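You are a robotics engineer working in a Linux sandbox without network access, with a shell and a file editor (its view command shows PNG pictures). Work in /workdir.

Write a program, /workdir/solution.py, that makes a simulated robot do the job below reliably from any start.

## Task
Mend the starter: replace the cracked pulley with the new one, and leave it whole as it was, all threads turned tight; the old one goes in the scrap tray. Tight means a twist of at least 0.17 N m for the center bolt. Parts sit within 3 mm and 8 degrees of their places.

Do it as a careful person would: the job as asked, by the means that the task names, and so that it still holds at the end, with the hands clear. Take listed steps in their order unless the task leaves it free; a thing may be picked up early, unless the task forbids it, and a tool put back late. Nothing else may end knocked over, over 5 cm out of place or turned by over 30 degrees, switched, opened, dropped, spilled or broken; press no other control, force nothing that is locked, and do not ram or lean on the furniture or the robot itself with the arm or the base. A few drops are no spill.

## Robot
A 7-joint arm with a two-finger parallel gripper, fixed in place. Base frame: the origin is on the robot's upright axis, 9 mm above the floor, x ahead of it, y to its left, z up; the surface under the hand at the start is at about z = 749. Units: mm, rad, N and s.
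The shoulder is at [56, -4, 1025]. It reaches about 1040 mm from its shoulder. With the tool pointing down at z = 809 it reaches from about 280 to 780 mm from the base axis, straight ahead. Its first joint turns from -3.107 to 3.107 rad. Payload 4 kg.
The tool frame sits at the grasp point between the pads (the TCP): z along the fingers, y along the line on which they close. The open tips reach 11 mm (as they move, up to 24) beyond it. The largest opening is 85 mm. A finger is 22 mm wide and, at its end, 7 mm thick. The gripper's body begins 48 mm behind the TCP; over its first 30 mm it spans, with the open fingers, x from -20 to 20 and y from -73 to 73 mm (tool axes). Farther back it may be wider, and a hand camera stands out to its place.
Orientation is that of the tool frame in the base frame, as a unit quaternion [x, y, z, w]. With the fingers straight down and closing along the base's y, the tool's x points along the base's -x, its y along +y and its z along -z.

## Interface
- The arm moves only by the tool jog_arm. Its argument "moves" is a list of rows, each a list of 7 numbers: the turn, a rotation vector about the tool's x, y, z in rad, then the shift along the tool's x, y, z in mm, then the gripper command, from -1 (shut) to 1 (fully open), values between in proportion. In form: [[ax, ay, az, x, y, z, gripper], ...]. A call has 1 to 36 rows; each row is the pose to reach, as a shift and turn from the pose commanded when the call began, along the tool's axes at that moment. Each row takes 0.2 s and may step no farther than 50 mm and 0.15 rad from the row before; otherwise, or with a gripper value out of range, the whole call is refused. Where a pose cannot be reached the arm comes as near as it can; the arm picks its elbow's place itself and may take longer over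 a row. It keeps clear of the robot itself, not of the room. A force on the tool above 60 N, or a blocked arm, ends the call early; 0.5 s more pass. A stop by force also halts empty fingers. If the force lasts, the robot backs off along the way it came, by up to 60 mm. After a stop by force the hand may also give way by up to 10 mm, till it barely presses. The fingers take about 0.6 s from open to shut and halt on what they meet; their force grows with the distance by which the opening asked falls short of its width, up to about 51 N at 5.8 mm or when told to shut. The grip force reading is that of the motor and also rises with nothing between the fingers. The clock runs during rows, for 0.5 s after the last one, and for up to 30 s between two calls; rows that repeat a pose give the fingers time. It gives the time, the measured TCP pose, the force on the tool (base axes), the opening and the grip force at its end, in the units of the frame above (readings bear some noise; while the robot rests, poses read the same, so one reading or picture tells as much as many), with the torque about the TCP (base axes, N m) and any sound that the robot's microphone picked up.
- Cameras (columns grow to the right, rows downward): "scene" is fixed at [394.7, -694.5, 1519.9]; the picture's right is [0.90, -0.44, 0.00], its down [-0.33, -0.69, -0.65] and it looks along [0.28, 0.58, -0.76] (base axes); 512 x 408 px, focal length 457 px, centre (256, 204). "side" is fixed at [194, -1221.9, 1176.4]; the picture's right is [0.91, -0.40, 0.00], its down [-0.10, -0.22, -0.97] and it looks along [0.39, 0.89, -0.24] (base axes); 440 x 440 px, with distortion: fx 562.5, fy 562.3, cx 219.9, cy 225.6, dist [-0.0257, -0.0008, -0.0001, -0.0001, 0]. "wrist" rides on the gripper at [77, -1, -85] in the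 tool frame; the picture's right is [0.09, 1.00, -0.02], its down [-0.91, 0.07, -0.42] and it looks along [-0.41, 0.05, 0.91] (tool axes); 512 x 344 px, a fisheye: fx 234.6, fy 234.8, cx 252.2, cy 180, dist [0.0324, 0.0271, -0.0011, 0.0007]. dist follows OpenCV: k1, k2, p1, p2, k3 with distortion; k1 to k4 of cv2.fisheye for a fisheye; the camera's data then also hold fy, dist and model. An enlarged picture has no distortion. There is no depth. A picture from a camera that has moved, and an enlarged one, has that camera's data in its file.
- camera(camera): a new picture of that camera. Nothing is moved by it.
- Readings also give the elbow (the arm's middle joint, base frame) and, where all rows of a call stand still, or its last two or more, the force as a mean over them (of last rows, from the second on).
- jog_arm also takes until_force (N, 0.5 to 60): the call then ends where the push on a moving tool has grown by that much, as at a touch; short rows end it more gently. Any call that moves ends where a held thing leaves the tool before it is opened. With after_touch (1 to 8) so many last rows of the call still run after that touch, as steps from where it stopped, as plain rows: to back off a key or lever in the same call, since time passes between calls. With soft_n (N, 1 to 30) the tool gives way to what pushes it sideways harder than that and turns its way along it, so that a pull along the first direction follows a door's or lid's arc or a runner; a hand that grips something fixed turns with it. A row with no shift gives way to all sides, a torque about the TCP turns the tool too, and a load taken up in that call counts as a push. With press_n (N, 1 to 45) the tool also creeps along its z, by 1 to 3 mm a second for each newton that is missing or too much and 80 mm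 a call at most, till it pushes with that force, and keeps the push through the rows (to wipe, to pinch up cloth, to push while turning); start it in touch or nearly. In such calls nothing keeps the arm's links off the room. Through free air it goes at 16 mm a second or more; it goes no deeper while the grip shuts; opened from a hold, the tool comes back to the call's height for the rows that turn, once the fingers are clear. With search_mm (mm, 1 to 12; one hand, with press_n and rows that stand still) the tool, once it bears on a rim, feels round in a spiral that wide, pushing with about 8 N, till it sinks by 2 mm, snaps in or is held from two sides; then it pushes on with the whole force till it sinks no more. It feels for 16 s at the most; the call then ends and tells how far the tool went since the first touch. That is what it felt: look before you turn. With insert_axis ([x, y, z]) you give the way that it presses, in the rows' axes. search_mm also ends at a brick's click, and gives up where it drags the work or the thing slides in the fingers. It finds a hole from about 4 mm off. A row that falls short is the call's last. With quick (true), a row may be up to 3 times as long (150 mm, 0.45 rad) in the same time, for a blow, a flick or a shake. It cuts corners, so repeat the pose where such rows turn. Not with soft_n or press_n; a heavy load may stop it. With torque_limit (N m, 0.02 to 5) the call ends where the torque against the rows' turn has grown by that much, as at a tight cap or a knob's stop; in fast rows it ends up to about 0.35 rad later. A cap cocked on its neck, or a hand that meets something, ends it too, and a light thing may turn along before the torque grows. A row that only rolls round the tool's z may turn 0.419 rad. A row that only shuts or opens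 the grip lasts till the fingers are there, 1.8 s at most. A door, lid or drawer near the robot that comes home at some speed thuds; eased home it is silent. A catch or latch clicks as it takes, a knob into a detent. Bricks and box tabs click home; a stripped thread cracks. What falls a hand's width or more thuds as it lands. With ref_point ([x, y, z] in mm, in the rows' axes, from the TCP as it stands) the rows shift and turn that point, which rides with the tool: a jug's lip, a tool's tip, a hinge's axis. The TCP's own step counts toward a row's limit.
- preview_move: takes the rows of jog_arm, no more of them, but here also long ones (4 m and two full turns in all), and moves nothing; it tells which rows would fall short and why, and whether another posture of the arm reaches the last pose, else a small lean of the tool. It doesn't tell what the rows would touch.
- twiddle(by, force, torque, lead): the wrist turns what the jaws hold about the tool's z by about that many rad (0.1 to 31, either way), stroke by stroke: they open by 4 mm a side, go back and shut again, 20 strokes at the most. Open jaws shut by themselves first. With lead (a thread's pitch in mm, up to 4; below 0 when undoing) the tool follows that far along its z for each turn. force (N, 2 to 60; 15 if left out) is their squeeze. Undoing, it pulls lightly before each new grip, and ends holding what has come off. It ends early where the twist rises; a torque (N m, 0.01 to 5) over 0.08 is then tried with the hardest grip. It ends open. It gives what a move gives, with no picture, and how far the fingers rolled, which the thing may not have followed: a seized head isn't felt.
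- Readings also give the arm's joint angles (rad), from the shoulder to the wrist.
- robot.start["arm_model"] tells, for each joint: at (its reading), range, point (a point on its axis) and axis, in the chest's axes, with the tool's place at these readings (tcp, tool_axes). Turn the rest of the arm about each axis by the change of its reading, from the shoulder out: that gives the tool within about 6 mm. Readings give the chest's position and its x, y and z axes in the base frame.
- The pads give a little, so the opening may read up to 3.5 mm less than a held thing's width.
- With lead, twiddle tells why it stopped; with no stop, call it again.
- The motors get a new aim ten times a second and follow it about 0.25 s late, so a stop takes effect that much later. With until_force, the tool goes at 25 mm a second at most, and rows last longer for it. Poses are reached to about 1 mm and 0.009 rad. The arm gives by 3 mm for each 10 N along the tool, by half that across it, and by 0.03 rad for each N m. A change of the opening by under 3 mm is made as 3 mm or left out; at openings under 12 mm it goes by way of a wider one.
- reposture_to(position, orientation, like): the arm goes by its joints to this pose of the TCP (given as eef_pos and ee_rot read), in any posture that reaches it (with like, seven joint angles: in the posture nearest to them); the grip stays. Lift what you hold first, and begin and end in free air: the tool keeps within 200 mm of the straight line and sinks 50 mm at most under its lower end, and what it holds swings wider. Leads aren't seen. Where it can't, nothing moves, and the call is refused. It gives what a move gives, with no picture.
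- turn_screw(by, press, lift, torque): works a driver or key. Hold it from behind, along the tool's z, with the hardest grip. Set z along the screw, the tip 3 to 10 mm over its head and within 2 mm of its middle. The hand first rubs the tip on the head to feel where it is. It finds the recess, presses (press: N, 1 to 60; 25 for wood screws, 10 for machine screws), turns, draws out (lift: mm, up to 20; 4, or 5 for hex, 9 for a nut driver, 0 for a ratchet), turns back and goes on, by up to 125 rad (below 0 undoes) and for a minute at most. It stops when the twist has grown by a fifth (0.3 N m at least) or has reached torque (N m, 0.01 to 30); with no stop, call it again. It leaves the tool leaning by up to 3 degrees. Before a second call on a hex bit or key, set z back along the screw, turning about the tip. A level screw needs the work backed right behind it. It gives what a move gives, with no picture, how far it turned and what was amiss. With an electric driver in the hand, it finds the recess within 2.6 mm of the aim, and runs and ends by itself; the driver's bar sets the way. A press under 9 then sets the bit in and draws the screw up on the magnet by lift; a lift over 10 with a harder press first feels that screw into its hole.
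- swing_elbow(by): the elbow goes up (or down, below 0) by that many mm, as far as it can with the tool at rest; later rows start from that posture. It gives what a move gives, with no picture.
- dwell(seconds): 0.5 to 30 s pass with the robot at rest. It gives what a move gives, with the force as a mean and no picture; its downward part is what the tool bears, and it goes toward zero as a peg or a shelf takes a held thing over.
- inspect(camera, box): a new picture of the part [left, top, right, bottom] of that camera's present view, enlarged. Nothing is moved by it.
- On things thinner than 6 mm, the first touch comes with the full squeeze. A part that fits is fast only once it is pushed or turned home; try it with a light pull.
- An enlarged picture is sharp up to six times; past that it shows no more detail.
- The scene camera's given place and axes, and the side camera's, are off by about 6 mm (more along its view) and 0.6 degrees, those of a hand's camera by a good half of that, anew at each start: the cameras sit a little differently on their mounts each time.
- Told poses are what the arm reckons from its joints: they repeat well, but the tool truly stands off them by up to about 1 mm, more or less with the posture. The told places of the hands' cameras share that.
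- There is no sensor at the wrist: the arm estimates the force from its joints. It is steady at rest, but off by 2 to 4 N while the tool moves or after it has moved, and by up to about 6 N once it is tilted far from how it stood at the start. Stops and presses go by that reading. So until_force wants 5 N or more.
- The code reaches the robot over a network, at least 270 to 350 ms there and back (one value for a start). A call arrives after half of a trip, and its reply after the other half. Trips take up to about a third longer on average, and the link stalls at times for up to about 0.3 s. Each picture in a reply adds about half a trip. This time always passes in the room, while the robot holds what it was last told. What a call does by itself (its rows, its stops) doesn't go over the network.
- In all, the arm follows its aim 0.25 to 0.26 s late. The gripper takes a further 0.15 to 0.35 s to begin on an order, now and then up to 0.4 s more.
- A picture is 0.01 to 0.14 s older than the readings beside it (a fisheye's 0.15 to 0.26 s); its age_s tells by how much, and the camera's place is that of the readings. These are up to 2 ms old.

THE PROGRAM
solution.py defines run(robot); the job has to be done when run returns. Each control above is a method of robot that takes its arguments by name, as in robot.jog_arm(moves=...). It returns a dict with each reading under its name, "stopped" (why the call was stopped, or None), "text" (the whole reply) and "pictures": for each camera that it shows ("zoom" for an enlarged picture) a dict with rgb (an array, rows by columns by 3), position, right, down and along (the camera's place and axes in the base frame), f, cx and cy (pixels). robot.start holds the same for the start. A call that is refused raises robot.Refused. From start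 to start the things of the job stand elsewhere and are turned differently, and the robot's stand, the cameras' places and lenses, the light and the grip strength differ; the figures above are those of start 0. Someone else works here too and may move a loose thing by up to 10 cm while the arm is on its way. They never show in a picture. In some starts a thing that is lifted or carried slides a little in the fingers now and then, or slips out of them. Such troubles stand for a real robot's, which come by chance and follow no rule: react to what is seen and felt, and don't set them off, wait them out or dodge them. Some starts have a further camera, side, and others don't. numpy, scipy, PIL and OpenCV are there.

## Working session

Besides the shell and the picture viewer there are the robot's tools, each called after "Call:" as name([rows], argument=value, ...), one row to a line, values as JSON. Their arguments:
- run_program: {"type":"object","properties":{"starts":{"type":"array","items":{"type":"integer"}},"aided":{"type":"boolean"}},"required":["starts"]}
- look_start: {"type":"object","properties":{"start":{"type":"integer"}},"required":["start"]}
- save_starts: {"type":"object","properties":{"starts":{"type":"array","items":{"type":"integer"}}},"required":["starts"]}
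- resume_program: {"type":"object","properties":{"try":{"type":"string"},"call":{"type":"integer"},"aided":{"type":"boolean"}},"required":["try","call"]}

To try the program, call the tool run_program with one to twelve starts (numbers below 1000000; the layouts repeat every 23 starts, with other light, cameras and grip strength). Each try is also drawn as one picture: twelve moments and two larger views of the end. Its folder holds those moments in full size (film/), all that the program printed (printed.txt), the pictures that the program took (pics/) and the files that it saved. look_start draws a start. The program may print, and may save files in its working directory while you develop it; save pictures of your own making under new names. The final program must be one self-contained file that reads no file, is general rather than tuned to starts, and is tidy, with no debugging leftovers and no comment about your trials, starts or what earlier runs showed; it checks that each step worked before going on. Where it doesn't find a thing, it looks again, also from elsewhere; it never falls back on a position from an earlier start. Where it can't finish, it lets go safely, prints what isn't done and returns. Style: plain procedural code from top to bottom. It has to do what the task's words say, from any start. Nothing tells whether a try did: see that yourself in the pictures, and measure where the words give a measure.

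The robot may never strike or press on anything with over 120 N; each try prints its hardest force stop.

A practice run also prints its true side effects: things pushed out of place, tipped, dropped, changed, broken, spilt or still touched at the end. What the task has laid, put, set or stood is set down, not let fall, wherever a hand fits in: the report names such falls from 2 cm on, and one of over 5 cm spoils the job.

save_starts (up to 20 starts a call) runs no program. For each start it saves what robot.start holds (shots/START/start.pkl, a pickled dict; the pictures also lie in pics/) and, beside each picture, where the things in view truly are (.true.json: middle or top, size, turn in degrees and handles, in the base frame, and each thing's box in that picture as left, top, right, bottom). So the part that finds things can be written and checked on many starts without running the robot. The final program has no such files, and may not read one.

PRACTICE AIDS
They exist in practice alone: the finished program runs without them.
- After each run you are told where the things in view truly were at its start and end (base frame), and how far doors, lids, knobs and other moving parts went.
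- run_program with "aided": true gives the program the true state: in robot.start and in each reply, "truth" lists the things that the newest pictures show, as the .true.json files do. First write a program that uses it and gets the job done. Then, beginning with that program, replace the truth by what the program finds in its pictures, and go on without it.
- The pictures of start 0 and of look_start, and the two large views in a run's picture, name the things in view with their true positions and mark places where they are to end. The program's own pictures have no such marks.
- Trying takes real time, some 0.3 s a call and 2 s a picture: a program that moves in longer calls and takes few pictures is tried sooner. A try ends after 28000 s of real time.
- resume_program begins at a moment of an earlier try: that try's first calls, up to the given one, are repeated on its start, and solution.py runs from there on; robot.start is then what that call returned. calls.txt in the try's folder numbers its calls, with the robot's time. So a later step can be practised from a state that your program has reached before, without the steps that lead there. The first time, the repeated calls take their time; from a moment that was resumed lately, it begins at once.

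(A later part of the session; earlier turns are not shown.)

```bash
cd /workdir; cat src/40_map.py src/50_parts.py src/60_motion.py
```

```text
# ---------------------------------------------------------------- the bench by its colours

def ramp(value, low, high):
    return np.clip((value - low) / (high - low), 0, 1).astype(np.float32)


def add_colours(view):
    """Gives the view, for each colour that matters, a picture of how much each pixel has of it."""
    hue, purity, light = cv2.split(cv2.cvtColor(view["rgb"].astype(np.float32) / 255, cv2.COLOR_RGB2HSV))
    hue, usual = wrap(hue, 360), np.percentile(light, 60)
    view["yellow"] = ramp(abs(hue - 48), 24, 16) * ramp(purity, 0.3, 0.5) * ramp(light / usual, 0.4, 0.7)
    view["brass"] = np.maximum(ramp(abs(hue - 48), 26, 18) * ramp(purity, 0.4, 0.55), ramp(light, 0.75, 0.9))
    view["orange"] = ramp(abs(hue - 20), 22, 16) * ramp(purity, 0.45, 0.6)
    view["red"] = ramp(abs(hue + 2), 28, 22) * ramp(purity, 0.4, 0.55) * ramp(light / usual, 0.25, 0.45)
    view["white"] = ramp(purity, 0.42, 0.3) * ramp(light, min(usual, 0.4), min(1.4 * usual, 0.65))
    view["dark"] = ramp(light / usual, 0.8, 0.45)
    view["dull"] = ramp(purity, 0.8, 0.6)
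    view["not yellow"] = 1 - view["yellow"]
    return view


def ring_score(views, rings, grid, sizes):
    """How well the rings (colour, radius, height) round each point of grid show their colours."""
    step, scores = grid[0, 1, 0] - grid[0, 0, 0], np.ones((len(sizes), *grid.shape[:2]))
    for colour, radius, height in rings:
        coloured, seen = 0.0, 0.3
        for view in views:
            pixels = project(view, grid + UP * height)
            shown = inside(view, pixels).astype(np.float32)
            coloured, seen = coloured + sample(view[colour], pixels) * shown, seen + shown
        for score, size in zip(scores, sizes):
            kernel = np.linalg.norm(level_grid(np.zeros(3), radius * size + step, step), axis=2)
            kernel = ramp(abs(kernel - radius * size), step, 0)
            score *= cv2.filter2D(coloured, -1, kernel) / cv2.filter2D(seen, -1, kernel)
    return scores.max(0) * (np.linalg.norm(grid[..., :2] - SHOULDER[:2], axis=2) < 860)


def best_places(score, grid, count):
    score, found = score.copy(), []
    for _ in range(count):
        cell = np.unravel_index(np.argmax(score), score.shape)
        found.append((score[cell], grid[cell]))
        score[np.linalg.norm(grid - grid[cell], axis=2) < 90] = 0
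    return found


def spot_starter(views):
    """A score, the point of the bench under the starter and its size: brass in black on yellow."""
    rings = [("brass", 33, 55), ("dark", 66, 30), ("yellow", 90, 3), ("not yellow", 145, 0)]
    found = []
    for z in range(520, 940, 15):
        grid = level_grid(at(SHOULDER, z), 850, 10)[:, 80:]
        found += best_places(ring_score(views, rings, grid, (0.92, 1.04)), grid, 1)
    rough, found = max(found, key=lambda entry: entry[0])[1], []
    for rise in range(-20, 21, 4):
        grid = level_grid(rough + UP * rise, 200, 4)
        for size in (0.86, 0.91, 0.96, 1.01, 1.06, 1.11):
            found.append((*best_places(ring_score(views, rings, grid, [size]), grid, 1)[0], size))
    return max(found, key=lambda entry: entry[0])


def bare_bench(view):
    """Which pixels show the bench top itself: even, and of the hue that it has round the starter."""
    levels = np.log(cv2.GaussianBlur(view["rgb"].astype(np.float32), (0, 0), 1.0) + 8)
    light = levels.mean(2)
    tint = np.dstack([levels[..., 2] - levels[..., 0], 2 * (levels[..., 1] - light), light])
    pixels = project(view, level_grid(S["starter"], 300, 15))
    samples = sample(tint, pixels)[inside(view, pixels)]
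    if len(samples) < 200:
        return np.zeros_like(light)
    alike = np.abs(samples[:, None] - samples[::5]) @ [1, 1, 0.2] < 0.12
    unlike = tint - np.median(samples[alike[:, np.argmax(alike.sum(0))]], axis=0)
    uneven = cv2.morphologyEx(light, cv2.MORPH_GRADIENT, np.ones((3, 3)))
    bare = ((np.hypot(unlike[..., 0], unlike[..., 1]) < 0.17) & (unlike[..., 2] > -0.7)
            & (unlike[..., 2] < 0.45) & (uneven < 0.11))
    labels, _ = ndimage.label(ndimage.binary_opening(bare, iterations=2))
    bare = (labels > 0) & (np.bincount(labels.ravel())[labels] > 500)
    return ndimage.binary_erosion(bare, iterations=1 if "hand" in view else 6).astype(np.float32)


def map_bench():
    """Notes how far each point of the bench is from anything at all, and from anything tall.

    A thing can be no higher than the lowest ray that passes over its foot and meets bare bench.
    """
    grid = level_grid(S["starter"], 700, 5)
    heights, standing = np.zeros(grid.shape[:2]), np.ones(grid.shape[:2], bool)
    masks = [bare_bench(view) for view in S["survey"]]
    for height in range(5, 300, 10):
        for view, mask in zip(S["survey"], masks):
            standing &= sample(mask, project(view, grid + UP * height)) < 0.5
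        heights[standing] = height + 5
    tall = heights > 65
    flat_things = [(S[name]["place"], S[name]["radius"]) for name in ("new pulley", "tray") if "place" in S[name]]
    for place, radius in flat_things + [(S["starter"], 138 * S["size"])]:
        tall &= heights > 4.5 * (radius + 35 - np.linalg.norm(grid[..., :2] - place[:2], axis=2))
    S["grid"], S["to anything"] = grid, 5 * ndimage.distance_transform_edt(heights == 0)
    S["to tall"] = 5 * (ndimage.distance_transform_edt(~tall) - ndimage.distance_transform_edt(tall))
    log_map(heights, tall)


def room_at(points):
    """How far these points are, along the bench, from anything tall."""
    cells = (np.reshape(points, (-1, 3)) - S["grid"][0, 0])[:, 1::-1].T / 5
    return ndimage.map_coordinates(S["to tall"], cells, order=1, mode="nearest")


# ---------------------------------------------------------------- the parts
# A part's origin is the middle of its underside. Its face is the level piece of its outline that a search
# looks for, period the turn after which it looks the same (0 if it is round), grip the point for the finger
# tips, width what they hold there, play how much wider they open, and grip_yaws the ways the hand may stand to it.

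def shape(face, more, patches, period, upright=True, **rest):
    face = np.vstack(face)
    return dict(face=face, outline=np.vstack([face, *more]), radius=np.hypot(face[:, 0], face[:, 1]).max(),
                patches=patches[:, :3], period=period, upright=upright, **rest)


def describe(name, colour, *shapes):
    """Notes a part with a shape for each way that it may lie, the upright one first."""
    part = S.setdefault(name, {"name": name, "axes": np.eye(3), "astray": False})
    part.update(shapes[0], colour=colour, shapes=shapes)


def rectangle(half_x, half_y, z, shows=0):
    corners = np.array([(1, -1), (1, 1), (-1, 1), (-1, -1)]) * [half_x, half_y]
    return [edge(corners[k - 1], corners[k], z, shows) for k in range(4)]


def pawl_shapes(s, h):
    """A pawl upright, on its back and on its side."""
    corners = np.array([(4.25, -10.5), (4.25, 17.3), (-4.25, 21.6), (-4.25, -10.5)]) * s
    top, foot = (np.vstack([arc(6.15 * s, z, (0, -15 * s), shows, start=2.4, end=7.0)]
                           + [edge(corners[k], corners[k + 1], z, shows) for k in range(3)])
                 for z, shows in ((10.5 * h, -1), (0, 1)))
    eye, mirror = arc(3.2 * s, 10.5 * h, (0, -15 * s), hole=True), [-1, 1, 1, -1, 1, 1]
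    patches = edge((0, -10 * s), (0, 18 * s), 9.5 * h)
    grip = dict(grip=np.array([0, 4 * s, 5.2 * h]), play=6, grip_yaws=[-np.pi / 2, np.pi / 2], length=41.5 * s)
    sides = [rectangle(5.25 * h, 21.4 * s, z * s, shows) for z, shows in ((9, -1), (1, 1), (6, 0))]
    return (shape([top, eye], [foot], patches, 2 * np.pi, width=8.5 * s, **grip),
            shape([top * mirror, eye], [foot * mirror], patches, 2 * np.pi, False, width=8.5 * s, **grip),
            shape(sides[0][1::2] + sides[2][::2], sides[1][1::2], patches, np.pi, False, width=10.5 * h, **grip))


def describe_parts():
    """The shapes of the parts, for a starter s times as wide and h times as high as the usual one."""
    s, h = S["size"], S["height"]
    describe("retainer", "brass", shape(
        [arc(42.5 * s, 1.5 * h, shows=-1), arc(42.5 * s, 0.3 * h, shows=1)], [], arc(38 * s, 1.8 * h), 0,
        hub=arc(17.6 * s, 14.3 * h), grip=UP * (1.8 * h + 2), width=35.6 * s, play=14, grip_yaws=ANY_YAW))
    face = PULLEY_FACE * h
    pulley = shape([arc(58 * s, face)] + [arc(5.6 * s, face, (0, y * s), hole=True) for y in (-32, 32)],
                   [arc(8.1 * s, 29.6 * h, hole=True)], arc(51 * s, face), np.pi, hub=arc(14.3 * s, 29.6 * h),
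                   grip=UP * (face + 3.5), width=29 * s, play=11, grip_yaws=ANY_YAW)
    describe("old pulley", "dull", pulley)
    describe("new pulley", "white", pulley)
    top, foot = ([arc(10.35 * s, z * h, shows=shows), arc(8.3 * s, z * h, shows=shows, hole=True)]
                 for z, shows in ((8.8, -1), (2.2, 1)))
    describe("spring", "dull", shape(top, foot, arc(9.4 * s, 10 * h), 0, blur=1.0,
                                     grip=UP * 2.5, width=21.5 * s, play=12, grip_yaws=ANY_YAW))
    describe("first pawl", "orange", *pawl_shapes(s, h))
    describe("second pawl", "orange", *pawl_shapes(s, h))
    describe("empty housing", "dull", shape([arc(42 * s, 0)], [], arc(26 * s, 0), 0))
    describe("tray", "red", shape(rectangle(77.2 * s, 77.2 * s, 21 * h), [], arc(72 * s, 15 * h), np.pi / 2))


def pawl_seat(pulley, yaw):
    """Place and axes of a pawl on that of the pulley's two pins where it has about this yaw."""
    axes = pulley["axes"] @ turn(UP * np.pi * round((yaw - heading(pulley["axes"])) / np.pi))
    return pulley["place"] + axes @ [35 * S["size"], 2.35 * S["size"], PULLEY_FACE * S["height"]], axes


def rim_rise(part):
    """How far the rim of a leaning part stands above its middle, and hangs below it."""
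    return part["radius"] * np.hypot(*part["axes"][:2, 2])


def above_bench(height):
    """The z of a level of the starter, given as on the usual one."""
    return S["starter"][2] + height * S["height"]


# ---------------------------------------------------------------- moving the hand

def note(reply):
    """Keeps a reply's readings. Until something better is known, the hand's aim is where it stands."""
    S["reply"] = reply
    S["tool"] = np.array(reply["eef_pos"], float), Rotation.from_quat(reply["ee_rot"]).as_matrix()
    S["place"], S["axes"] = S["tool"]
    S["roll offset"] = wrap(reply["joint angles"][6] - heading(S["axes"]) + bearing(S["place"]))
    log_reply(reply)


def follow(poses, **options):
    """Leads the tool through these poses, one to a row. Tells whether it got to the last."""
    log_room(poses)
    for first in range(0, len(poses), 20):
        rows = [[*turn_of(S["axes"].T @ axes), *(place - S["place"]) @ S["axes"], S["opening"] / 42.5 - 1]
                for place, axes in poses[first:first + 20]]
        note(S["robot"].jog_arm(moves=np.array(rows).tolist(), **options))
        place, axes = poses[first + len(rows) - 1]
        if S["reply"]["stopped"] or np.linalg.norm(S["place"] - place) > 4 or "press_n" in options:
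            return False
        S["place"] = place + 0.25 * (S["place"] - place)
        S["axes"] = axes @ turn(0.25 * turn_of(axes.T @ S["axes"]))
    return True


def slide(shift, step, **options):
    count = int(np.ceil(np.linalg.norm(shift) / step + 1e-6))
    return follow([(S["place"] + shift * (k + 1) / count, S["axes"]) for k in range(count)], **options)


def set_fingers(opening):
    S["opening"] = float(np.clip(opening, 0, 85))
    follow([(S["place"], S["axes"])])


def press_down(force, rows, **options):
    follow([(S["place"], S["axes"])] * rows, press_n=force, insert_axis=(-UP @ S["axes"]).tolist(), **options)


def overreach(place, axes):
    """By how much the wrist would be too far from the shoulder, or too near."""
    distance = np.linalg.norm(place - HAND * axes[:, 2] - SHOULDER)
    return max(distance - LONGEST_ARM, SHORTEST_ARM - distance, 0.0)


def roll_of(place, axes):
    """About the angle of the arm's last joint in this pose."""
    return wrap(heading(axes) - bearing(place) + S["roll offset"])


def clearance(place, axes):
    """The least room between anything tall and the fingers, the camera or the wrist in this pose."""
    return min(room_at([place, place + axes @ [60, 0, -100], place - 200 * axes[:, 2]]) - [75, 68, 50])


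def awkwardness(place, axes):
    """Next to nothing for a pose within reach that has room round it."""
    roll = abs(roll_of(place, axes))
    return (5 * overreach(place, axes) + (max(45 - clearance(place, axes), 0) / 12) ** 2
            + 0.1 * roll ** 2 + 2000 * max(roll - 2.75, 0) ** 2)


def way_to(place, axes, count, floor=None, bulge=0.0, twist=0.0):
    """Poses from the hand's aim to this one, bowed sideways by bulge and no lower than floor(place)."""
    first_yaw = bearing(S["place"]) + roll_of(S["place"], S["axes"]) - S["roll offset"]
    last_yaw = bearing(place) + roll_of(place, axes) - S["roll offset"]
    upright = turn(-UP * first_yaw) @ S["axes"]
    leaning = turn_of(upright.T @ turn(-UP * last_yaw) @ axes)
    line = place - S["place"]
    sideways = np.cross(UP, line) / max(np.hypot(*line[:2]), 1)
    poses = []
    for share in np.arange(1, count + 1) / count:
        share -= 0.5 * np.sin(2 * np.pi * share) / (2 * np.pi)
        point = S["place"] + line * share + sideways * bulge * np.sin(np.pi * share)
        yaw = first_yaw + (last_yaw - first_yaw) * share + twist * np.sin(np.pi * share)
        poses.append((at(point, max(point[2], floor(point))) if floor else point,
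                      turn(UP * yaw) @ upright @ turn(leaning * share)))
    return poses


def move(place, axes, pace=40, **way):
    for count in (2, 3, 4, 6, 8, 11, 15, 19, 25, 32, 39, 49, 59, 79, 119):
        poses = way_to(place, axes, count, **way)
        pairs = zip([(S["place"], S["axes"])] + poses, poses)
        if all(np.linalg.norm(b[0] - a[0]) < pace and np.linalg.norm(turn_of(a[1].T @ b[1])) < 0.135
               for a, b in pairs):
            break
    return follow(poses + poses[-1:])


def detour(place, axes):
    """The bulge and twist of the way to this pose that keeps best clear of tall things."""
    def cost(way):
        poses = way_to(place, axes, 12, **way)
        return np.mean([awkwardness(*pose) for pose in poses]) + abs(way["bulge"]) / 80 + abs(way["twist"])

    straight = {"bulge": 0, "twist": 0}
    if cost(straight) < 1:
        return straight
    return min(({"bulge": bulge, "twist": twist} for bulge in range(-240, 241, 30)
                for twist in (0, -0.7, 0.7, -1.4, 1.4)), key=cost)


def travel(place, axes):
    """Takes the hand to a pose, over the top of the starter and round tall things. Tells whether it got there."""
    def floor(point):
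        return above_bench(BOLT_TOP) + 48 + S["load"] / 2 - 45 * ramp(span(point, S["starter"]), 110, 200)

    if span(place, S["place"]) > 15 or abs(wrap(heading(axes) - heading(S["axes"]))) > 0.1:
        if S["place"][2] < floor(S["place"]) - 3:
            move(at(S["place"], floor(S["place"])), S["axes"])
        over = at(place, max(place[2], floor(place)))
        if not move(over, axes, floor=floor, **detour(over, axes)) and span(over, S["place"]) > 15:
            return False
    return (np.linalg.norm(place - S["place"]) < 0.5 and np.allclose(axes, S["axes"], atol=0.005)
            or move(place, axes, pace=20))


def easiest(point, offset, yaws):
    """The best pose that has point at offset in the tool's frame, with the hand at one of yaws."""
    options = []
    for lean in LEANS:
        for yaw in yaws:
            axes = downward(yaw, lean)
            place = point - downward(yaw) @ offset
            change = abs(roll_of(place, axes) - roll_of(S["place"], S["axes"]))
            options.append((awkwardness(place, axes) + 10 * abs(lean) + 0.5 * change, place, axes))
    return min(options, key=lambda option: option[0])[1:]


def feel_height(point, margin, yaws):
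    """The z at which the shut fingers meet what lies within margin of point's height."""
    S["opening"] = 0.0
    axes = easiest(point, [0, 0, tip_length(0) + margin], yaws)[1]
    if not travel(point + UP * margin - axes[:, 2] * tip_length(0), axes):
        raise RuntimeError("the arm was held up on its way")
    if slide(-UP * (2 * margin + 6), 2, until_force=5):
        raise RuntimeError("nothing was felt where a surface should be")
    for _ in range(4):
        before = S["tool"][0][2]
        press_down(7, 5)
        if before - S["tool"][0][2] < 0.8:
            break
    place, axes = S["tool"]
    slide(UP * 10, 5)
    return place[2] + axes[2, 2] * tip_length(0) - abs(axes[2, 0]) * 8
```

```bash
cd /workdir; cat src/70_look.py; cat src/90_run.py; cat dev/build.sh dev/inject.py
```

```text
# ---------------------------------------------------------------- looking

def hand_view(picture):
    view = dict(view_of(picture), hand=(*S["tool"], S["reply"]["opening"]), load=S["load"])
    return corrected(view, S["camera error"])


def closeup(centre, radius):
    """An enlarged picture by the hand camera of a level circle."""
    place, axes = S["tool"]
    lens = dict(S["lens"], eye=place + axes @ S["lens"]["eye"], axes=axes @ S["lens"]["axes"])
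    pixels = project(lens, [centre + radius * toward(angle) for angle in ANY_YAW])
    size = np.array(lens["rgb"].shape[1::-1])
    low = np.clip(pixels.min(0), 0, size - 40)
    high = np.clip(pixels.max(0), low + 40, size)
    reply = S["robot"].inspect(camera="wrist", box=[int(value) for value in (*low, *high)])
    log_view(reply, hand_view(reply["pictures"]["zoom"]))
    return hand_view(reply["pictures"]["zoom"])


def see(part, centre, half, depth=0):
    """Looks for the part round centre from where the hand is, and notes its pose if it shows.

    It may lie up to depth higher or lower. Only a part that is astray may lean or lie on another face.
    """
    view = closeup(centre + UP * part["face"][0, 2], part["radius"] + half + 3)
    found = [(*sighting, form) for form in (part["shapes"] if part["astray"] else [{}])
             for sighting in sightings(view, {**part, **form}, centre, half, depth)]
    if found:
        _, place, axes, form = max(found, key=lambda sighting: sighting[0])
        part.update(form, place=place, axes=axes, view=view)
    log_fit("see", view, part, part["place"] if found else centre, part["axes"], max([f[0] / 3 for f in found] + [0]), (centre, half, depth))
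    return bool(found)


def look_at(part, centre, half, depth=0, turned=0.0):
    """Takes the hand camera over centre and looks for the part there."""
    height = max(part["face"][0, 2] + rim_rise(part) + 60, 1.3 * (part["radius"] + half) - 20)
    if span(centre, S["starter"]) < 180:
        height = max(height, above_bench(BOLT_TOP) + 35 + S["load"] / 2 - centre[2])
    if not S["load"]:
        S["opening"] = 85.0 if part["radius"] + half > 40 else max(S["opening"], 40.0)
    yaws = heading(S["axes"]) + (turned * np.array([0.6, 1, -0.6, -1]) if turned else ANY_YAW)
    pose = easiest(centre, [55, 0, height], yaws)
    if clearance(*pose) < 15:
        pose = easiest(centre, [55, 0, height], ANY_YAW)
    if clearance(*pose) < 0 and part["astray"]:
        return False
    travel(*pose)
    return see(part, centre, half, depth)


def measure_astray(part):
    """Takes the full pose of a part that may lie on anything from two views. Tells whether they agree."""
    if not look_at(part, part["place"], 20, 22, turned=0.6):
        return False
    slide(45 * toward(heading(S["axes"])), 15)
    views = [part["view"], closeup(part["place"] + UP * part["face"][0, 2], part["radius"] + 20)]
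    ray = (views[0]["eye"] - part["place"]) / (views[0]["eye"] - part["place"])[2]
    fits = [fit_pose(views, part, part["place"] + ray * rise, part["axes"], [3, 3, 5, 0.1, 0.1, 0.1])
            for rise in (0, -4, 4, -8, 8)]
    place, axes, support = max(fits, key=lambda fit: fit[2])
    log_fit("stereo", views[1], part, place, axes, support, None)
    if support > 0.6:
        level = axes[2, 2] > np.cos(1.5 / part["radius"])
        part["axes"] = turn(UP * heading(axes)) if level else axes
        part["astray"] = not level or place[2] > above_bench(1.5)
        part["place"] = at(place, max(place[2], above_bench(0)) if part["astray"] else above_bench(0))
    return support > 0.6


def find(part):
    """Measures the part where it was last known to be, and searches the bench if it has gone from there."""
    last = part["place"]
    if not part["astray"] and (look_at(part, last, 10) or look_at(part, last, 10, turned=1.2)):
        return
    part["astray"] = True
    log("SEARCH", part["name"])
    around = [SHOULDER + reach * toward(bearing(S["starter"]) + 160 * k / reach)
              for reach in (400, 560, 720) for k in range(-3, 4)]
    around = [place for place in around if room_at(place) > 100] + [S["starter"], last, last]
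    for centre, half in [(last, 50)] + [(place, 115) for place in sorted(around, key=lambda place: span(place, last))]:
        if look_at(part, at(centre, above_bench(35)), half, 42, turned=1.0) and measure_astray(part):
            return
    raise RuntimeError(f"the {part['name']} is nowhere to be seen")


def see_in_hand(part):
    """Measures how the part sits in the fingers, in which it may have slid."""
    tool, frame = S["tool"]
    place, axes = tool + frame @ part["held"][0], frame @ part["held"][1]
    views = [dict(closeup(place + UP * part["face"][0, 2], part["radius"] + 10), load=0)]
    spin = 0.02 if part["period"] == np.pi else 0.002
    best = still = fit_pose(views, part, place, axes, [0.8, 0.5, part["radius"] / 100, 0.003, 0.005, spin], frame)
    log_fit("held", views[0], part, *still, (place, axes))
    log("shift", (still[0] - place) @ frame, turn_of(still[1] @ axes.T) @ frame * 57.3)
    for shift in (0, -3, 3, -6, 6):
        slid = fit_pose(views, part, place + frame[:, 0] * shift, axes, [3, 0.5, 2.5, 0.005, 0.06, 3 * spin], frame)
        if slid[2] > max(best[2], still[2] + 0.25):
            best = slid
            log_fit("slid", views[0], part, *slid, None)
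    if best[2] > 0.45 and np.linalg.norm(best[0] - place) > 1.2 * part.get("blur", 0):
        part["held"] = (best[0] - tool) @ frame, frame.T @ best[1]


# ---------------------------------------------------------------- the job

def on_post(height):
    return at(S["starter"], above_bench(height))


def park(part, place):
    """Takes a part off the starter and lays it on the bench, noting how it was turned."""
    part["place"] = place
    find(part)
    part["first yaw"] = heading(part["axes"])
    transfer(part, free_spot(max(part["radius"], 25)))


def mount(part, seat, yaw):
    transfer(part, on_post(seat), yaw, depth=(POST_TOP - seat) * S["height"] + 2)


def measure_bench():
    survey()
    calibrate()
    feel_levels()


def take_apart():
    park(S["retainer"], on_post(RETAINER_SEAT))
    park(S["spring"], on_post(SPRING_SEAT))
    old = S["old pulley"]
    old["place"] = on_post(PULLEY_SEAT)
    find(old)
    for side, pawl in enumerate((S["first pawl"], S["second pawl"])):
        place, pawl["axes"] = pawl_seat(old, heading(old["axes"]) + side * np.pi)
        park(pawl, place)
    park(old, old["place"])


def fit_new_pulley():
    housing = S["empty housing"]
    housing["place"] = on_post(PULLEY_SEAT)
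    find(housing)
    log("axis", housing["place"] - S["starter"])
    S["starter"][:2] = (S["starter"] + housing["place"])[:2] / 2
    mount(S["new pulley"], PULLEY_SEAT, S["old pulley"]["first yaw"])


def put_together():
    for pawl in (S["first pawl"], S["second pawl"]):
        place, axes = pawl_seat(S["new pulley"], pawl["first yaw"])
        transfer(pawl, place, heading(axes), depth=10 * S["height"])
    mount(S["spring"], SPRING_SEAT, S["spring"]["first yaw"])
    mount(S["retainer"], RETAINER_SEAT, S["retainer"]["first yaw"])


def scrap_old_pulley():
    old, tray = S["old pulley"], S["tray"]
    for _ in range(4):
        find(tray)
        if span(old["place"], tray["place"]) < 18:
            return
        transfer(old, at(tray["place"], above_bench(4)), tray=tray)
    raise RuntimeError("the old pulley does not lie in the tray")


def withdraw():
    """Sets down whatever is still held and lifts the hand clear of the work."""
    if S["load"]:
        lay_aside(S["last taken"])
        let_go(S["last taken"])
    if "grid" in S:
        travel(*easiest(at(S["place"], max(S["place"][2], above_bench(220))), np.zeros(3), [heading(S["axes"])]))


def run(robot):
    S.clear()
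    S.update({"robot": robot, "opening": 85.0, "load": 0, "height": 1.0, "camera error": np.zeros(6),
              "spots taken": []})
    note(robot.start)
    lens = view_of(robot.start["pictures"]["wrist"])
    S["lens"] = dict(lens, eye=(lens["eye"] - S["place"]) @ S["axes"], axes=S["axes"].T @ lens["axes"])
    steps = [(measure_bench, "finding the parts"),
             (loosen_bolt, "undoing the center bolt"),
             (take_apart, "taking off the retainer, the spring, the pawls and the cracked pulley"),
             (fit_new_pulley, "fitting the new pulley"),
             (put_together, "putting the pawls, the spring and the retainer back"),
             (tighten_bolt, "tightening the center bolt"),
             (scrap_old_pulley, "laying the cracked pulley in the scrap tray")]
    try:
        while steps:
            steps[0][0]()
            steps.pop(0)
        print("The starter is mended and the cracked pulley lies in the scrap tray.")
    except Exception as trouble:
        log("TROUBLE", __import__("traceback").format_exc())
        print(f"Stopped, because {trouble}. Not done:", "; ".join(name for _, name in steps))
    withdraw()
#!/bin/bash
cd /workdir && cat src/*.py dev/logs.py > solution.py && python3 -c "import ast;ast.parse(open('solution.py').read())" && wc -l solution.py


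# practice only: lets a part go during a carry, to exercise the recovery
import sys as _sys
_follow, _carry = follow, carry
def carry(part, place, yaw):
    rng = DEV.setdefault("rng", np.random.default_rng(int(abs(S["survey"][0]["eye"]).sum() * 10) + SEED))
    key = (part["name"], [f.f_code.co_name for f in (_sys._getframe(3), _sys._getframe(4))][:] .count("take_apart"))
    if key not in DEV and part["name"] in DROPS:
        DEV[key] = True
        if rng.random() < DROPS[part["name"]]: DEV["drop"] = rng.random()
    try: return _carry(part, place, yaw)
    finally: DEV.pop("drop", None)
def follow(poses, **options):
    if "drop" in DEV and not options:
        k = int(DEV.pop("drop") * (len(poses) - 1))
        if k: _follow(poses[:k])
        S["opening"] = S["last taken"]["width"] + 8
        _follow(poses[k:k + 3])
        S["opening"] = 0.0
        _follow([(S["place"], S["axes"])])
        note_place(S["last taken"])
        log("DROP", round(span(S["place"], S["starter"])), round(S["last taken"]["place"][2] - S["starter"][2]))
        return False
    return _follow(poses, **options)
```

```bash
cd /workdir; cat src/80_steps.py
```

```text
# ---------------------------------------------------------------- getting to know the bench

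def survey_pose(direction):
    return at(SHOULDER + 540 * toward(direction), 1200), downward(direction, 0.55)


def survey_from(direction):
    move(*survey_pose(direction))
    S["survey"].append(add_colours(hand_view(S["robot"].camera(camera="wrist")["pictures"]["wrist"])))


def likely_places(colour, radius, height, margin):
    """Where the survey shows a patch of this colour and radius with bare bench round it."""
    grid, score = level_grid(S["starter"], 700, 5), 0
    rings = [(colour, 0.45 * radius, height), (colour, radius, height), ("covered", radius, height),
             ("bare", margin, 0)]
    for view in S["survey"]:
        bare = bare_bench(view)
        score = score + ring_score([dict(view, bare=bare, covered=1 - bare)], rings, grid, [S["size"]])
    return [place for merit, place in best_places(ndimage.gaussian_filter(score, 1.5), grid, 5) if merit > 0.02]


def spot_loose_thing(part, *patch):
    """Finds a thing on the bench by its colour, and makes sure of it by its outline."""
    for aside in (0, 0.3, -0.3):
        for place in likely_places(part["colour"], *patch):
            survey_from(bearing(place) + aside)
            if see(part, place, 30, 60):
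                eye = S["survey"][-1]["eye"]
                growth = (eye[2] - place[2]) / (eye[2] - part["place"][2])
                part["place"], S["size"] = eye + (part["place"] - eye) * growth, S["size"] * growth
                describe_parts()
                return True
    return False


def raise_elbow(direction):
    """Brings the arm up high and into its plain posture, from which it reaches the whole bench."""
    move(at(S["place"], max(S["place"][2], 1190)), S["axes"])
    for first_joint in (direction + 0.55, direction, direction - 0.55):
        place, axes = survey_pose(first_joint)
        try:
            return note(S["robot"].reposture_to(position=place.tolist(), like=[first_joint, 0.2, 0, 1.3, 0, 1.1, 0],
                                                orientation=Rotation.from_matrix(axes).as_quat().tolist()))
        except S["robot"].Refused:
            continue


def survey():
    """Looks over the bench from high up for the starter, the new pulley, the tray and what is in the way."""
    S["survey"] = [add_colours(view_of(S["reply"]["pictures"]["scene"]))]
    direction = bearing(spot_starter(S["survey"])[1])
    raise_elbow(direction)
    for asides in ((0.55, 0, -0.55), (-1.0, -0.25, 0.25, 1.0)):
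        for aside in asides:
            survey_from(direction + aside)
        score, S["starter"], S["size"] = spot_starter(S["survey"])
        log("starter", score, S["starter"], S["size"])
        describe_parts()
        if score > 0.08 and spot_loose_thing(S["tray"], 64, 8, 125) and spot_loose_thing(S["new pulley"], 46, 15, 88):
            map_bench()
            return
    raise RuntimeError("the starter, the new pulley and the tray were not all found")


def calibrate():
    """Sees the retainer from four sides, which tells its place, its size and how the hand camera truly sits."""
    retainer, direction = S["retainer"], bearing(S["starter"])
    centre = at(S["starter"], above_bench(RETAINER_SEAT))
    move(*survey_pose(direction))
    move(at(SHOULDER + min(span(centre, SHOULDER), 590) * toward(direction), 1130), downward(direction, 0.1))
    spread = np.array([20, 20, 20, 0.1, 3, 3, 3, 0.005, 0.005, 0.005])
    for aside in (0, 0.3, -0.3):
        looks = []
        for roll, offset in ((0, [30, 0, 150]), (1.7, [0, 30, 75]), (0, [45, 0, 75]), (-1.7, [0, -30, 75])):
            travel(*easiest(centre, offset, direction + aside + roll * np.array([0.85, 1, 1.15])))
            if see(retainer, centre, *((15, 12) if looks else (25, 35))):
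                centre = retainer["place"]
                looks.append((retainer["place"], S["tool"][0] + S["tool"][1] @ S["lens"]["eye"], S["tool"][1]))

        def misfit(scaled):
            shift, growth, camera_shift, camera_turn = np.split(scaled * spread, [3, 4, 7])
            return np.concatenate([(eye + axes @ camera_shift + turn(axes @ camera_turn) @ (place - eye) * (1 + growth)
                                    - centre - shift) / 0.15 for place, eye, axes in looks] + [scaled])

        result = least_squares(misfit, np.zeros(10))
        log("calibration", len(looks), result.cost, result.x * spread * [1, 1, 1, 100, 1, 1, 1, 1e3, 1e3, 1e3])
        if len(looks) == 4 and result.cost < 60:
            values = result.x * spread
            retainer["place"], S["camera error"] = centre + values[:3], values[4:]
            S["starter"], S["size"] = retainer["place"] - UP * RETAINER_SEAT, S["size"] * (1 + values[3])
            return
    raise RuntimeError("the starter could not be measured")


def free_spot(radius):
    """The handiest bare piece of the bench for a part of this radius."""
    grid, room = S["grid"], S["to anything"]
    for place, taken in S["spots taken"] + [(S[name]["place"], S[name]["radius"]) for name in PARTS
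                                            if "place" in S[name]]:
        room = np.minimum(room, np.linalg.norm(grid[..., :2] - place[:2], axis=2) - taken)
    reach = np.linalg.norm(grid[..., :2] - SHOULDER[:2], axis=2)
    passage = np.min([room_at(grid + share * (S["starter"] - grid)) for share in (0, 0.2, 0.4, 0.6)], axis=0)
    cost = (np.linalg.norm(grid - S["starter"], axis=2) + 5 * np.maximum(radius + 50 - room, 0)
            + 4 * np.maximum(160 - passage.reshape(reach.shape), 0) + 3 * np.maximum(abs(reach - 520) - 110, 0))
    cost[(room < radius + 15) | (S["to tall"] < 85) | (abs(reach - 490) > 190)] = np.inf
    if np.isinf(cost.min()):
        raise RuntimeError("there is no room on the bench to lay a part down")
    return grid[np.unravel_index(np.argmin(cost), cost.shape)].copy()


def feel_levels():
    """Touches the retainer and the bench, which settles all heights and that of the hand camera."""
    retainer, direction = S["retainer"], bearing(S["starter"])
    brim = feel_height(retainer["place"] - (18 * S["size"] + 16) * toward(direction), 20, [direction])
    bench = feel_height(at(free_spot(20), brim - 56), 20, direction + ANY_YAW)
    S["height"], S["starter"] = (brim - bench) / (RETAINER_SEAT + 1.8), at(S["starter"], bench)
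    log("levels", brim, bench, S["height"], S["size"])
    if not 0.75 < S["height"] < 1.25:
        raise RuntimeError("the heights that were felt make no sense")
    S["camera error"][2] += retainer["place"][2] - above_bench(RETAINER_SEAT)
    retainer["place"][2] = above_bench(RETAINER_SEAT)
    S["new pulley"]["place"][2] = S["tray"]["place"][2] = bench
    S["survey"] = [corrected(view, S["camera error"]) if "hand" in view else view for view in S["survey"]]
    describe_parts()
    map_bench()


# ---------------------------------------------------------------- moving a part
# A goal has a place, a yaw (None where any will do) and the depth to which the part slides on there.

def carrying_height(part, point):
    """The z for a carried part's underside: low over the bench, and just clear of the starter."""
    closed = part is not S["retainer"] and span(S["retainer"]["place"], S["starter"]) < 10
    levels = [BOLT_TOP if closed else POST_TOP, RETAINER_SEAT, 33]
    return above_bench(np.interp(span(point, S["starter"]) - part["radius"], [25, 60, 85], levels)) + 9


def goal_yaws(part, goal, grip_yaw):
    """The yaws of the hand that give the part the goal's yaw."""
    if goal["yaw"] is None:
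        return bearing(goal["place"]) + ANY_YAW
    return goal["yaw"] + grip_yaw + np.arange(0, 2 * np.pi - 0.1, part["period"] or 2 * np.pi)


def grip_pose(part, place, axes, grip_yaw, lean):
    """The tool's pose that holds the part when that has this pose."""
    tool_axes = axes @ downward(grip_yaw, lean)
    tips = place + axes @ (part["grip"] + UP * 7 * abs(lean))
    return tips - tool_axes[:, 2] * tip_length(part["width"]), tool_axes


def choose_grip(part, goal, failed_yaws):
    """The hand's yaw to the part and its lean with which to take it, and the part's yaw at the goal."""
    def cost(place, axes, grip_yaw, lean):
        return awkwardness(*grip_pose(part, at(place, carrying_height(part, place)), axes, grip_yaw, lean))

    options = []
    for lean in LEANS:
        if options and min(options)[0] < 30 * abs(lean):
            break
        for grip_yaw in part["grip_yaws"]:
            first = heading(part["axes"]) + grip_yaw
            taking = (cost(part["place"], part["axes"], grip_yaw, lean) + 30 * abs(lean)
                      + sum(np.cos(first - failed) ** 4 for failed in failed_yaws))
            for last in goal_yaws(part, goal, grip_yaw):
                roll = wrap(last - bearing(goal["place"])) - wrap(first - bearing(part["place"]))
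                leaving = cost(goal["place"], turn(UP * (last - grip_yaw)), grip_yaw, lean)
                options.append((taking + leaving + 0.3 * abs(roll), grip_yaw, lean, last - grip_yaw))
    log("grip", min(options))
    return min(options)[1:]


def holding(part):
    return abs(S["reply"]["opening"] - part["width"]) < 2.5


def note_place(part):
    tool, frame = S["tool"]
    part.update(place=tool + frame @ part["held"][0], axes=frame @ part["held"][1])


def let_go(part):
    set_fingers(max(part["width"], S["reply"]["opening"]) + part["play"])
    S["load"] = 0
    slide(UP * 24, 6)


def take(part, grip_yaw, lean, pull):
    """Grips the part where it was just seen. Tells whether it has the right width and comes with a light pull."""
    place, axes = grip_pose(part, part["place"], part["axes"], grip_yaw, lean)
    S["opening"] = part["width"] + part["play"]
    before = place + part["axes"][:, 2] * 32
    if not (travel(before + UP * rim_rise(part), axes) and travel(before, axes)
            and slide(place - S["place"], 4, until_force=8)):
        log("BLOCKED", S["tool"][0] - place)
        slide(UP * 24, 6)
        return False
    offset = (part["place"] - S["tool"][0]) @ axes
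    part["held"] = offset * [1, 0, 1], axes.T @ part["axes"]
    set_fingers(0)
    log("took", part["name"], S["reply"]["opening"], part["width"], S["tool"][0] - place)
    if holding(part) and slide(UP * 8, 2, until_force=pull):
        S["load"], S["last taken"] = part["radius"], part
        return True
    log("STUCK")
    if holding(part):
        slide(place - S["place"], 2)
    let_go(part)
    return False


def tool_pose_for(part, place, yaw):
    """The tool's pose that has the held part level at this place and yaw."""
    axes = turn(UP * yaw) @ part["held"][1].T
    return place - axes @ part["held"][0], axes


def carry(part, place, yaw):
    """Lifts the held part straight off its seat and takes it over place. Tells whether it came along."""
    note_place(part)
    below = S["place"][2] - part["place"][2]
    rise = carrying_height(part, part["place"]) - part["place"][2] + rim_rise(part)
    came = slide(UP * max(rise, 2), 4, until_force=20) and holding(part)
    if came:
        over, axes = tool_pose_for(part, at(place, carrying_height(part, place)), yaw)
        came = move(over, axes, 22, floor=lambda point: carrying_height(part, point) + below, **detour(over, axes))
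    note_place(part)
    return came and holding(part)


def lower(part, goal, yaw):
    """Lowers the held part onto its goal, feeling for the way in. Tells whether it went all the way down."""
    place, axes = tool_pose_for(part, goal["place"], yaw)
    move(at(place, min(S["place"][2], place[2] + (goal["depth"] or 30) + 7)), axes, pace=10)
    slide(at(place, place[2] - 8) - S["place"], 1.5, until_force=6)
    log("lowered", S["tool"][0] - place, S["reply"]["ft_force"])
    for search in (0, 2, 3.5) if goal["depth"] else (0,):
        if S["tool"][0][2] < place[2] + 1.2 or not holding(part):
            break
        press_down(10, 10, search_mm=search) if search else press_down(7, 8)
        log("pressed", search, S["tool"][0] - place, S["reply"]["ft_force"])
    note_place(part)
    down = holding(part) and S["tool"][0][2] < place[2] + (2 if goal["depth"] else 7)
    if down:
        part.update(place=at(part["place"], goal["place"][2]), astray=False)
    return down


def deliver(part, goal, yaw):
    """Brings the held part to its goal. Tells whether it rests there."""
    for _ in range(4):
        if not carry(part, goal["place"], yaw):
            return False
        tray = goal["tray"]
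        if tray and not (see(tray, tray["place"], 10) and span(tray["place"], goal["place"]) < 5):
            find(tray)
            goal["place"] = at(tray["place"], goal["place"][2])
            continue
        see_in_hand(part)
        if lower(part, goal, yaw):
            return True
        if not (tray or goal["depth"]):
            S["spots taken"].append((goal["place"], part["radius"]))
            goal["place"] = free_spot(part["radius"])
    return False


def lay_aside(part):
    """Sets a part that is still held down on the bench, or failing that on whatever is under it."""
    try:
        rests = deliver(part, {"place": free_spot(part["radius"]), "yaw": None, "depth": 0}, heading(part["axes"]))
    except RuntimeError:
        rests = False
    if not rests and holding(part):
        slide(at(S["place"], above_bench(15)) - S["place"], 3, until_force=6)
        note_place(part)


def is_at(part, goal):
    turned = 0 if goal["yaw"] is None else wrap(heading(part["axes"]) - goal["yaw"], part["period"] or 2 * np.pi)
    log("at?", part["name"], part["place"] - goal["place"], turned)
    return (span(part["place"], goal["place"]) < (2.6 if goal["depth"] else 15) and abs(turned) < 0.1
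            and abs(part["place"][2] - goal["place"][2]) < 3 and part["axes"][2, 2] > np.cos(0.1))


def roll_over(part, yaw):
    """Takes a fallen part by its ends with the hand leaning far back, and sets it down on its next face."""
    ends = dict(part, grip=toward(yaw - heading(part["axes"])) * 9 + UP * 2.5, width=part["length"], play=13)
    if take(ends, np.pi * round((yaw - heading(part["axes"])) / np.pi), ROLLING_LEANS[0], pull=12):
        axes = downward(yaw, ROLLING_LEANS[1])
        move(part["place"] + toward(yaw) * 6.5 + UP * 16 - axes[:, 2] * tip_length(ends["width"]), axes, pace=4)
        slide(-UP * 13, 1, until_force=5)
        log("ROLLED", S["reply"]["opening"], S["reply"]["stopped"])
        let_go(ends)
    part["astray"] = True
    move(S["place"] + UP * 30, downward(yaw))


def turn_upright(part):
    """Takes a part that has fallen over to where the hand has room to lean, and rolls it till it is upright."""
    spot = free_spot(70)
    yaw = min(ANY_YAW, key=lambda yaw: sum(awkwardness(spot + 50 * toward(yaw), downward(yaw, lean))
                                           for lean in ROLLING_LEANS)
              + max(160 - span(spot - 120 * toward(yaw), S["starter"]), 0))
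    for _ in range(8):
        transfer(part, spot + 50 * toward(yaw), yaw, any_way_up=True)
        roll_over(part, yaw)
        find(part)
        if part["upright"]:
            return
    raise RuntimeError(f"the {part['name']} has fallen over and could not be set upright")


def transfer(part, place, yaw=None, depth=0.0, tray=None, any_way_up=False):
    """Takes the part to a place and sees that it lies there."""
    goal, failed_yaws = {"place": place, "yaw": yaw, "depth": depth, "tray": tray}, []
    for _ in range(8):
        find(part)
        if not (part["upright"] or any_way_up):
            turn_upright(part)
        if is_at(part, goal):
            return
        grip_yaw, lean, last_yaw = choose_grip(part, goal, failed_yaws)
        part["astray"] = True
        if not take(part, grip_yaw, lean, pull=12 + 3 * len(failed_yaws)):
            failed_yaws.append(heading(S["axes"]))
            if part is S["retainer"] and span(part["place"], S["starter"]) < 3:
                loosen_bolt()  # its thread may have caught again
            continue
        if not deliver(part, goal, last_yaw) and holding(part):
            log("ASIDE")
            lay_aside(part)
        let_go(part)
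    raise RuntimeError(f"the {part['name']} could not be put in its place")


# ---------------------------------------------------------------- the center bolt

def feel_bolt():
    """The z of the bolt's top."""
    top = feel_height(at(S["starter"], above_bench(BOLT_TOP) + 4), 12, bearing(S["starter"]) + ANY_YAW)
    log("bolt top", top - S["starter"][2])
    if top < above_bench(RETAINER_TOP) + 4:
        raise RuntimeError("the center bolt is not in its hole")
    return top


def turn_bolt(top, by, **limit):
    """Turns the bolt by its head and leaves it. Gives the reason why the turning ended early, if it did."""
    set_fingers(16 * S["size"] + 13)
    tips = at(S["starter"], top - 6 * S["size"])
    slide(tips - S["axes"][:, 2] * tip_length(16) - S["place"], 4, until_force=8)
    note(S["robot"].twiddle(by=by, force=35, lead=float(np.sign(by)) * THREAD_PITCH, **limit))
    reason = S["reply"]["stopped"] or ""
    if "still held" in reason:
        S["opening"] = 0.0
        slide(-UP * 3, 1, until_force=5)
    set_fingers(16 * S["size"] + 13)
    slide(UP * 24, 6)
    return reason


def loosen_bolt():
    """Undoes the bolt and leaves it standing in the retainer's hole."""
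    for _ in range(10):
        top = feel_bolt()
        S.setdefault("tight bolt top", top)
        if "come off" in turn_bolt(top, -31):
            return
    raise RuntimeError("the center bolt did not come loose")


def tighten_bolt():
    """Runs the bolt down until the wrist feels it tight and its top is felt to be as low as it was."""
    top = feel_bolt()
    for _ in range(12):
        tight = "torque asked" in turn_bolt(top, 31, torque=TIGHT_TWIST)
        top = feel_bolt()
        if tight and top < S["tight bolt top"] + 1:
            return
        if tight:
            turn_bolt(top, -4)
            top = feel_bolt()
    raise RuntimeError("the center bolt did not come tight")
```

```bash
cd /workdir; cat dev/logs.py; cat dev/sum.py; cat > dev/final.sh <<'EOF'
#!/bin/bash
cd /workdir && cat src/*.py | grep -vE '^\s*(log|log_fit|log_view|log_reply|log_map|log_room)\(' > solution.py && python3 -c "import ast;ast.parse(open('solution.py').read())" && wc -l solution.py && awk 'length>120{print FILENAME": "FNR": "length}' solution.py; grep -nE '\blog(_[a-z]+)?\(' solution.py | grep -v 'np.log'
EOF
chmod +x dev/final.sh; dev/final.sh; ls runs | tail -20
```

```text
import pickle
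np.set_printoptions(precision=2, suppress=True, linewidth=200)
DEV = {"n": 0, "truth": [], "looks": []}
def log(*a):
    print(S.get('reply', {}).get('time_s'), *[round(float(x), 3) if isinstance(x, (float, np.floating)) else np.array(x) if isinstance(x, tuple) else x for x in a], file=open('log.txt', 'a'))
def log_reply(reply):
    ex = [l[:150] for l in reply['text'].split('\n') if not l.startswith(('chest', 'elbow', 'joint', 'time_s', 'eef_pos', 'ee_rot', 'ft_force', 'torque', 'opening', 'grip_force', 'mean force')) and 'as much as was asked' not in l]
    if ex and reply['time_s']: log('  note', ex, reply['eef_pos'], reply['opening'])
def log_map(heights, tall):
    im = cv2.applyColorMap(np.clip(heights * 0.85, 0, 255).astype(np.uint8), cv2.COLORMAP_TURBO)
    im[tall & ~ndimage.binary_erosion(tall)] = 255
    cv2.imwrite('map.png', im)
def log_view(reply, view):
    DEV["n"] += 1; DEV["truth"] = reply.get("truth", [])
NAMES = {"retainer": "pawl retainer", "spring": "friction spring", "first pawl": "starter pawl", "second pawl": "starter pawl", "old pulley": "cracked pulley", "new pulley": "new pulley", "tray": "scrap tray"}
def log_fit(kind, view, part, place, axes, support, args):
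    ts = [t for t in DEV["truth"] if t["name"] == NAMES.get(part["name"]) and "centre" in t]
    extra = []
    if ts:
        t = min(ts, key=lambda t: span(t["centre"], place))
        extra = ['err', place - at(t["centre"], t["foot_top_z"][0]), round(float(np.degrees(wrap(heading(axes) - np.radians(t["yaw"]), part["period"]))), 1) if part["period"] else '', 'tilt', t["tilt"]]
    log('#%d' % (DEV["n"] - 1), kind, part["name"] + ('' if part["upright"] else '-side' if part["period"] == np.pi else '-back'), place, round(float(np.degrees(heading(axes))), 1), round(float(np.degrees(np.arccos(min(1, axes[2, 2])))), 1), 'sup', round(float(support), 2), *extra)
    with open('looks.pkl', 'ab') as f:
        pickle.dump(dict(n=DEV["n"] - 1, kind=kind, name=part["name"], form=[i for i, f in enumerate(part["shapes"]) if f["face"] is part["face"]][0], astray=part["astray"], place=place, axes=axes, support=support, args=args, size=S["size"], height=S["height"], truth=DEV["truth"], starter=S["starter"],
                         view={k: view[k] for k in ("eye", "axes", "f", "c", "dist", "model", "hand", "load")}), f)
def log_room(poses):
    if "grid" in S:
        c = min([clearance(*p) for p in poses if p[0][2] < above_bench(260)] + [99])
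        if c < min(DEV.get("room", 15), 15) - 2: DEV["room"] = c; log("ROOM", round(c))
import sys,glob,re,collections
for d in sorted(glob.glob(f'/workdir/runs/{sys.argv[1]}_*'),key=lambda d:int(d.split('start')[1])):
    L=open(d+'/log.txt').read().split('\n'); out=[]; part=''
    for l in L:
        w=l.split()
        if len(w)<2: continue
        nums=[float(x) for x in re.findall(r'-?\d+\.\d*',l)]
        if w[1]=='calibration': out.append(f'cal{w[2]}/{float(w[3]):.0f}')
        elif w[1]=='levels': out.append(f'h{w[4]} s{w[5]}')
        elif w[1]=='took': out.append('|'+w[2][:3]+('' if abs(nums[1]-nums[2])<1.2 else f'(W{nums[1]})'))
        elif w[1]=='lowered' and abs(nums[3])>1.2: out.append(f'L{nums[3]:.0f}')
        elif w[1]=='pressed': out.append(f'p{w[2]}:{nums[3]:.0f}')
        elif w[1]=='bolt': pass
        elif w[1]=='note':
            if 'rolled' in l:
                if 'stopped' in l: out.append('off' if 'come off' in l else 'TIGHT' if 'torque asked' in l else l[l.index('stopped'):][:90])
                if 'sound' in l: out.append(l[l.index('sound'):][:50])
            elif 'first touch' not in l or 'sound' in l: out.append('<'+w[0]+l[l.index('[')+1:][:110]+'>')
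        elif w[1][0]=='#':
            sup=float(w[w.index('sup')+1])
            if w[2]=='slid' and (not out or not out[-1].startswith(w[1]+'slid')): out.append(w[1]+'slid')
            elif sup<.6: out.append(f'{w[1]}{w[3][:3]}={sup}')
        elif w[1].isupper(): out.append(' '.join(w[1:])[:20] if w[1] not in ('SEARCH','TROUBLE') else w[1][:4])
    print(d.split('start')[1],open(d+'/printed.txt').read().strip().split(". Not done")[0].replace("The starter is mended and the cracked pulley lies in the scrap tray.","OK")[-90:],'::',' '.join(out))
1231 solution.py
017_start114
017_start115
017_start116
017_start117
017_start118
017_start119
017_start120
018_start103
018_start114
018_start120
019_start121
019_start122
019_start123
019_start124
019_start125
019_start126
019_start127
019_start128
019_start129
019_start130
```

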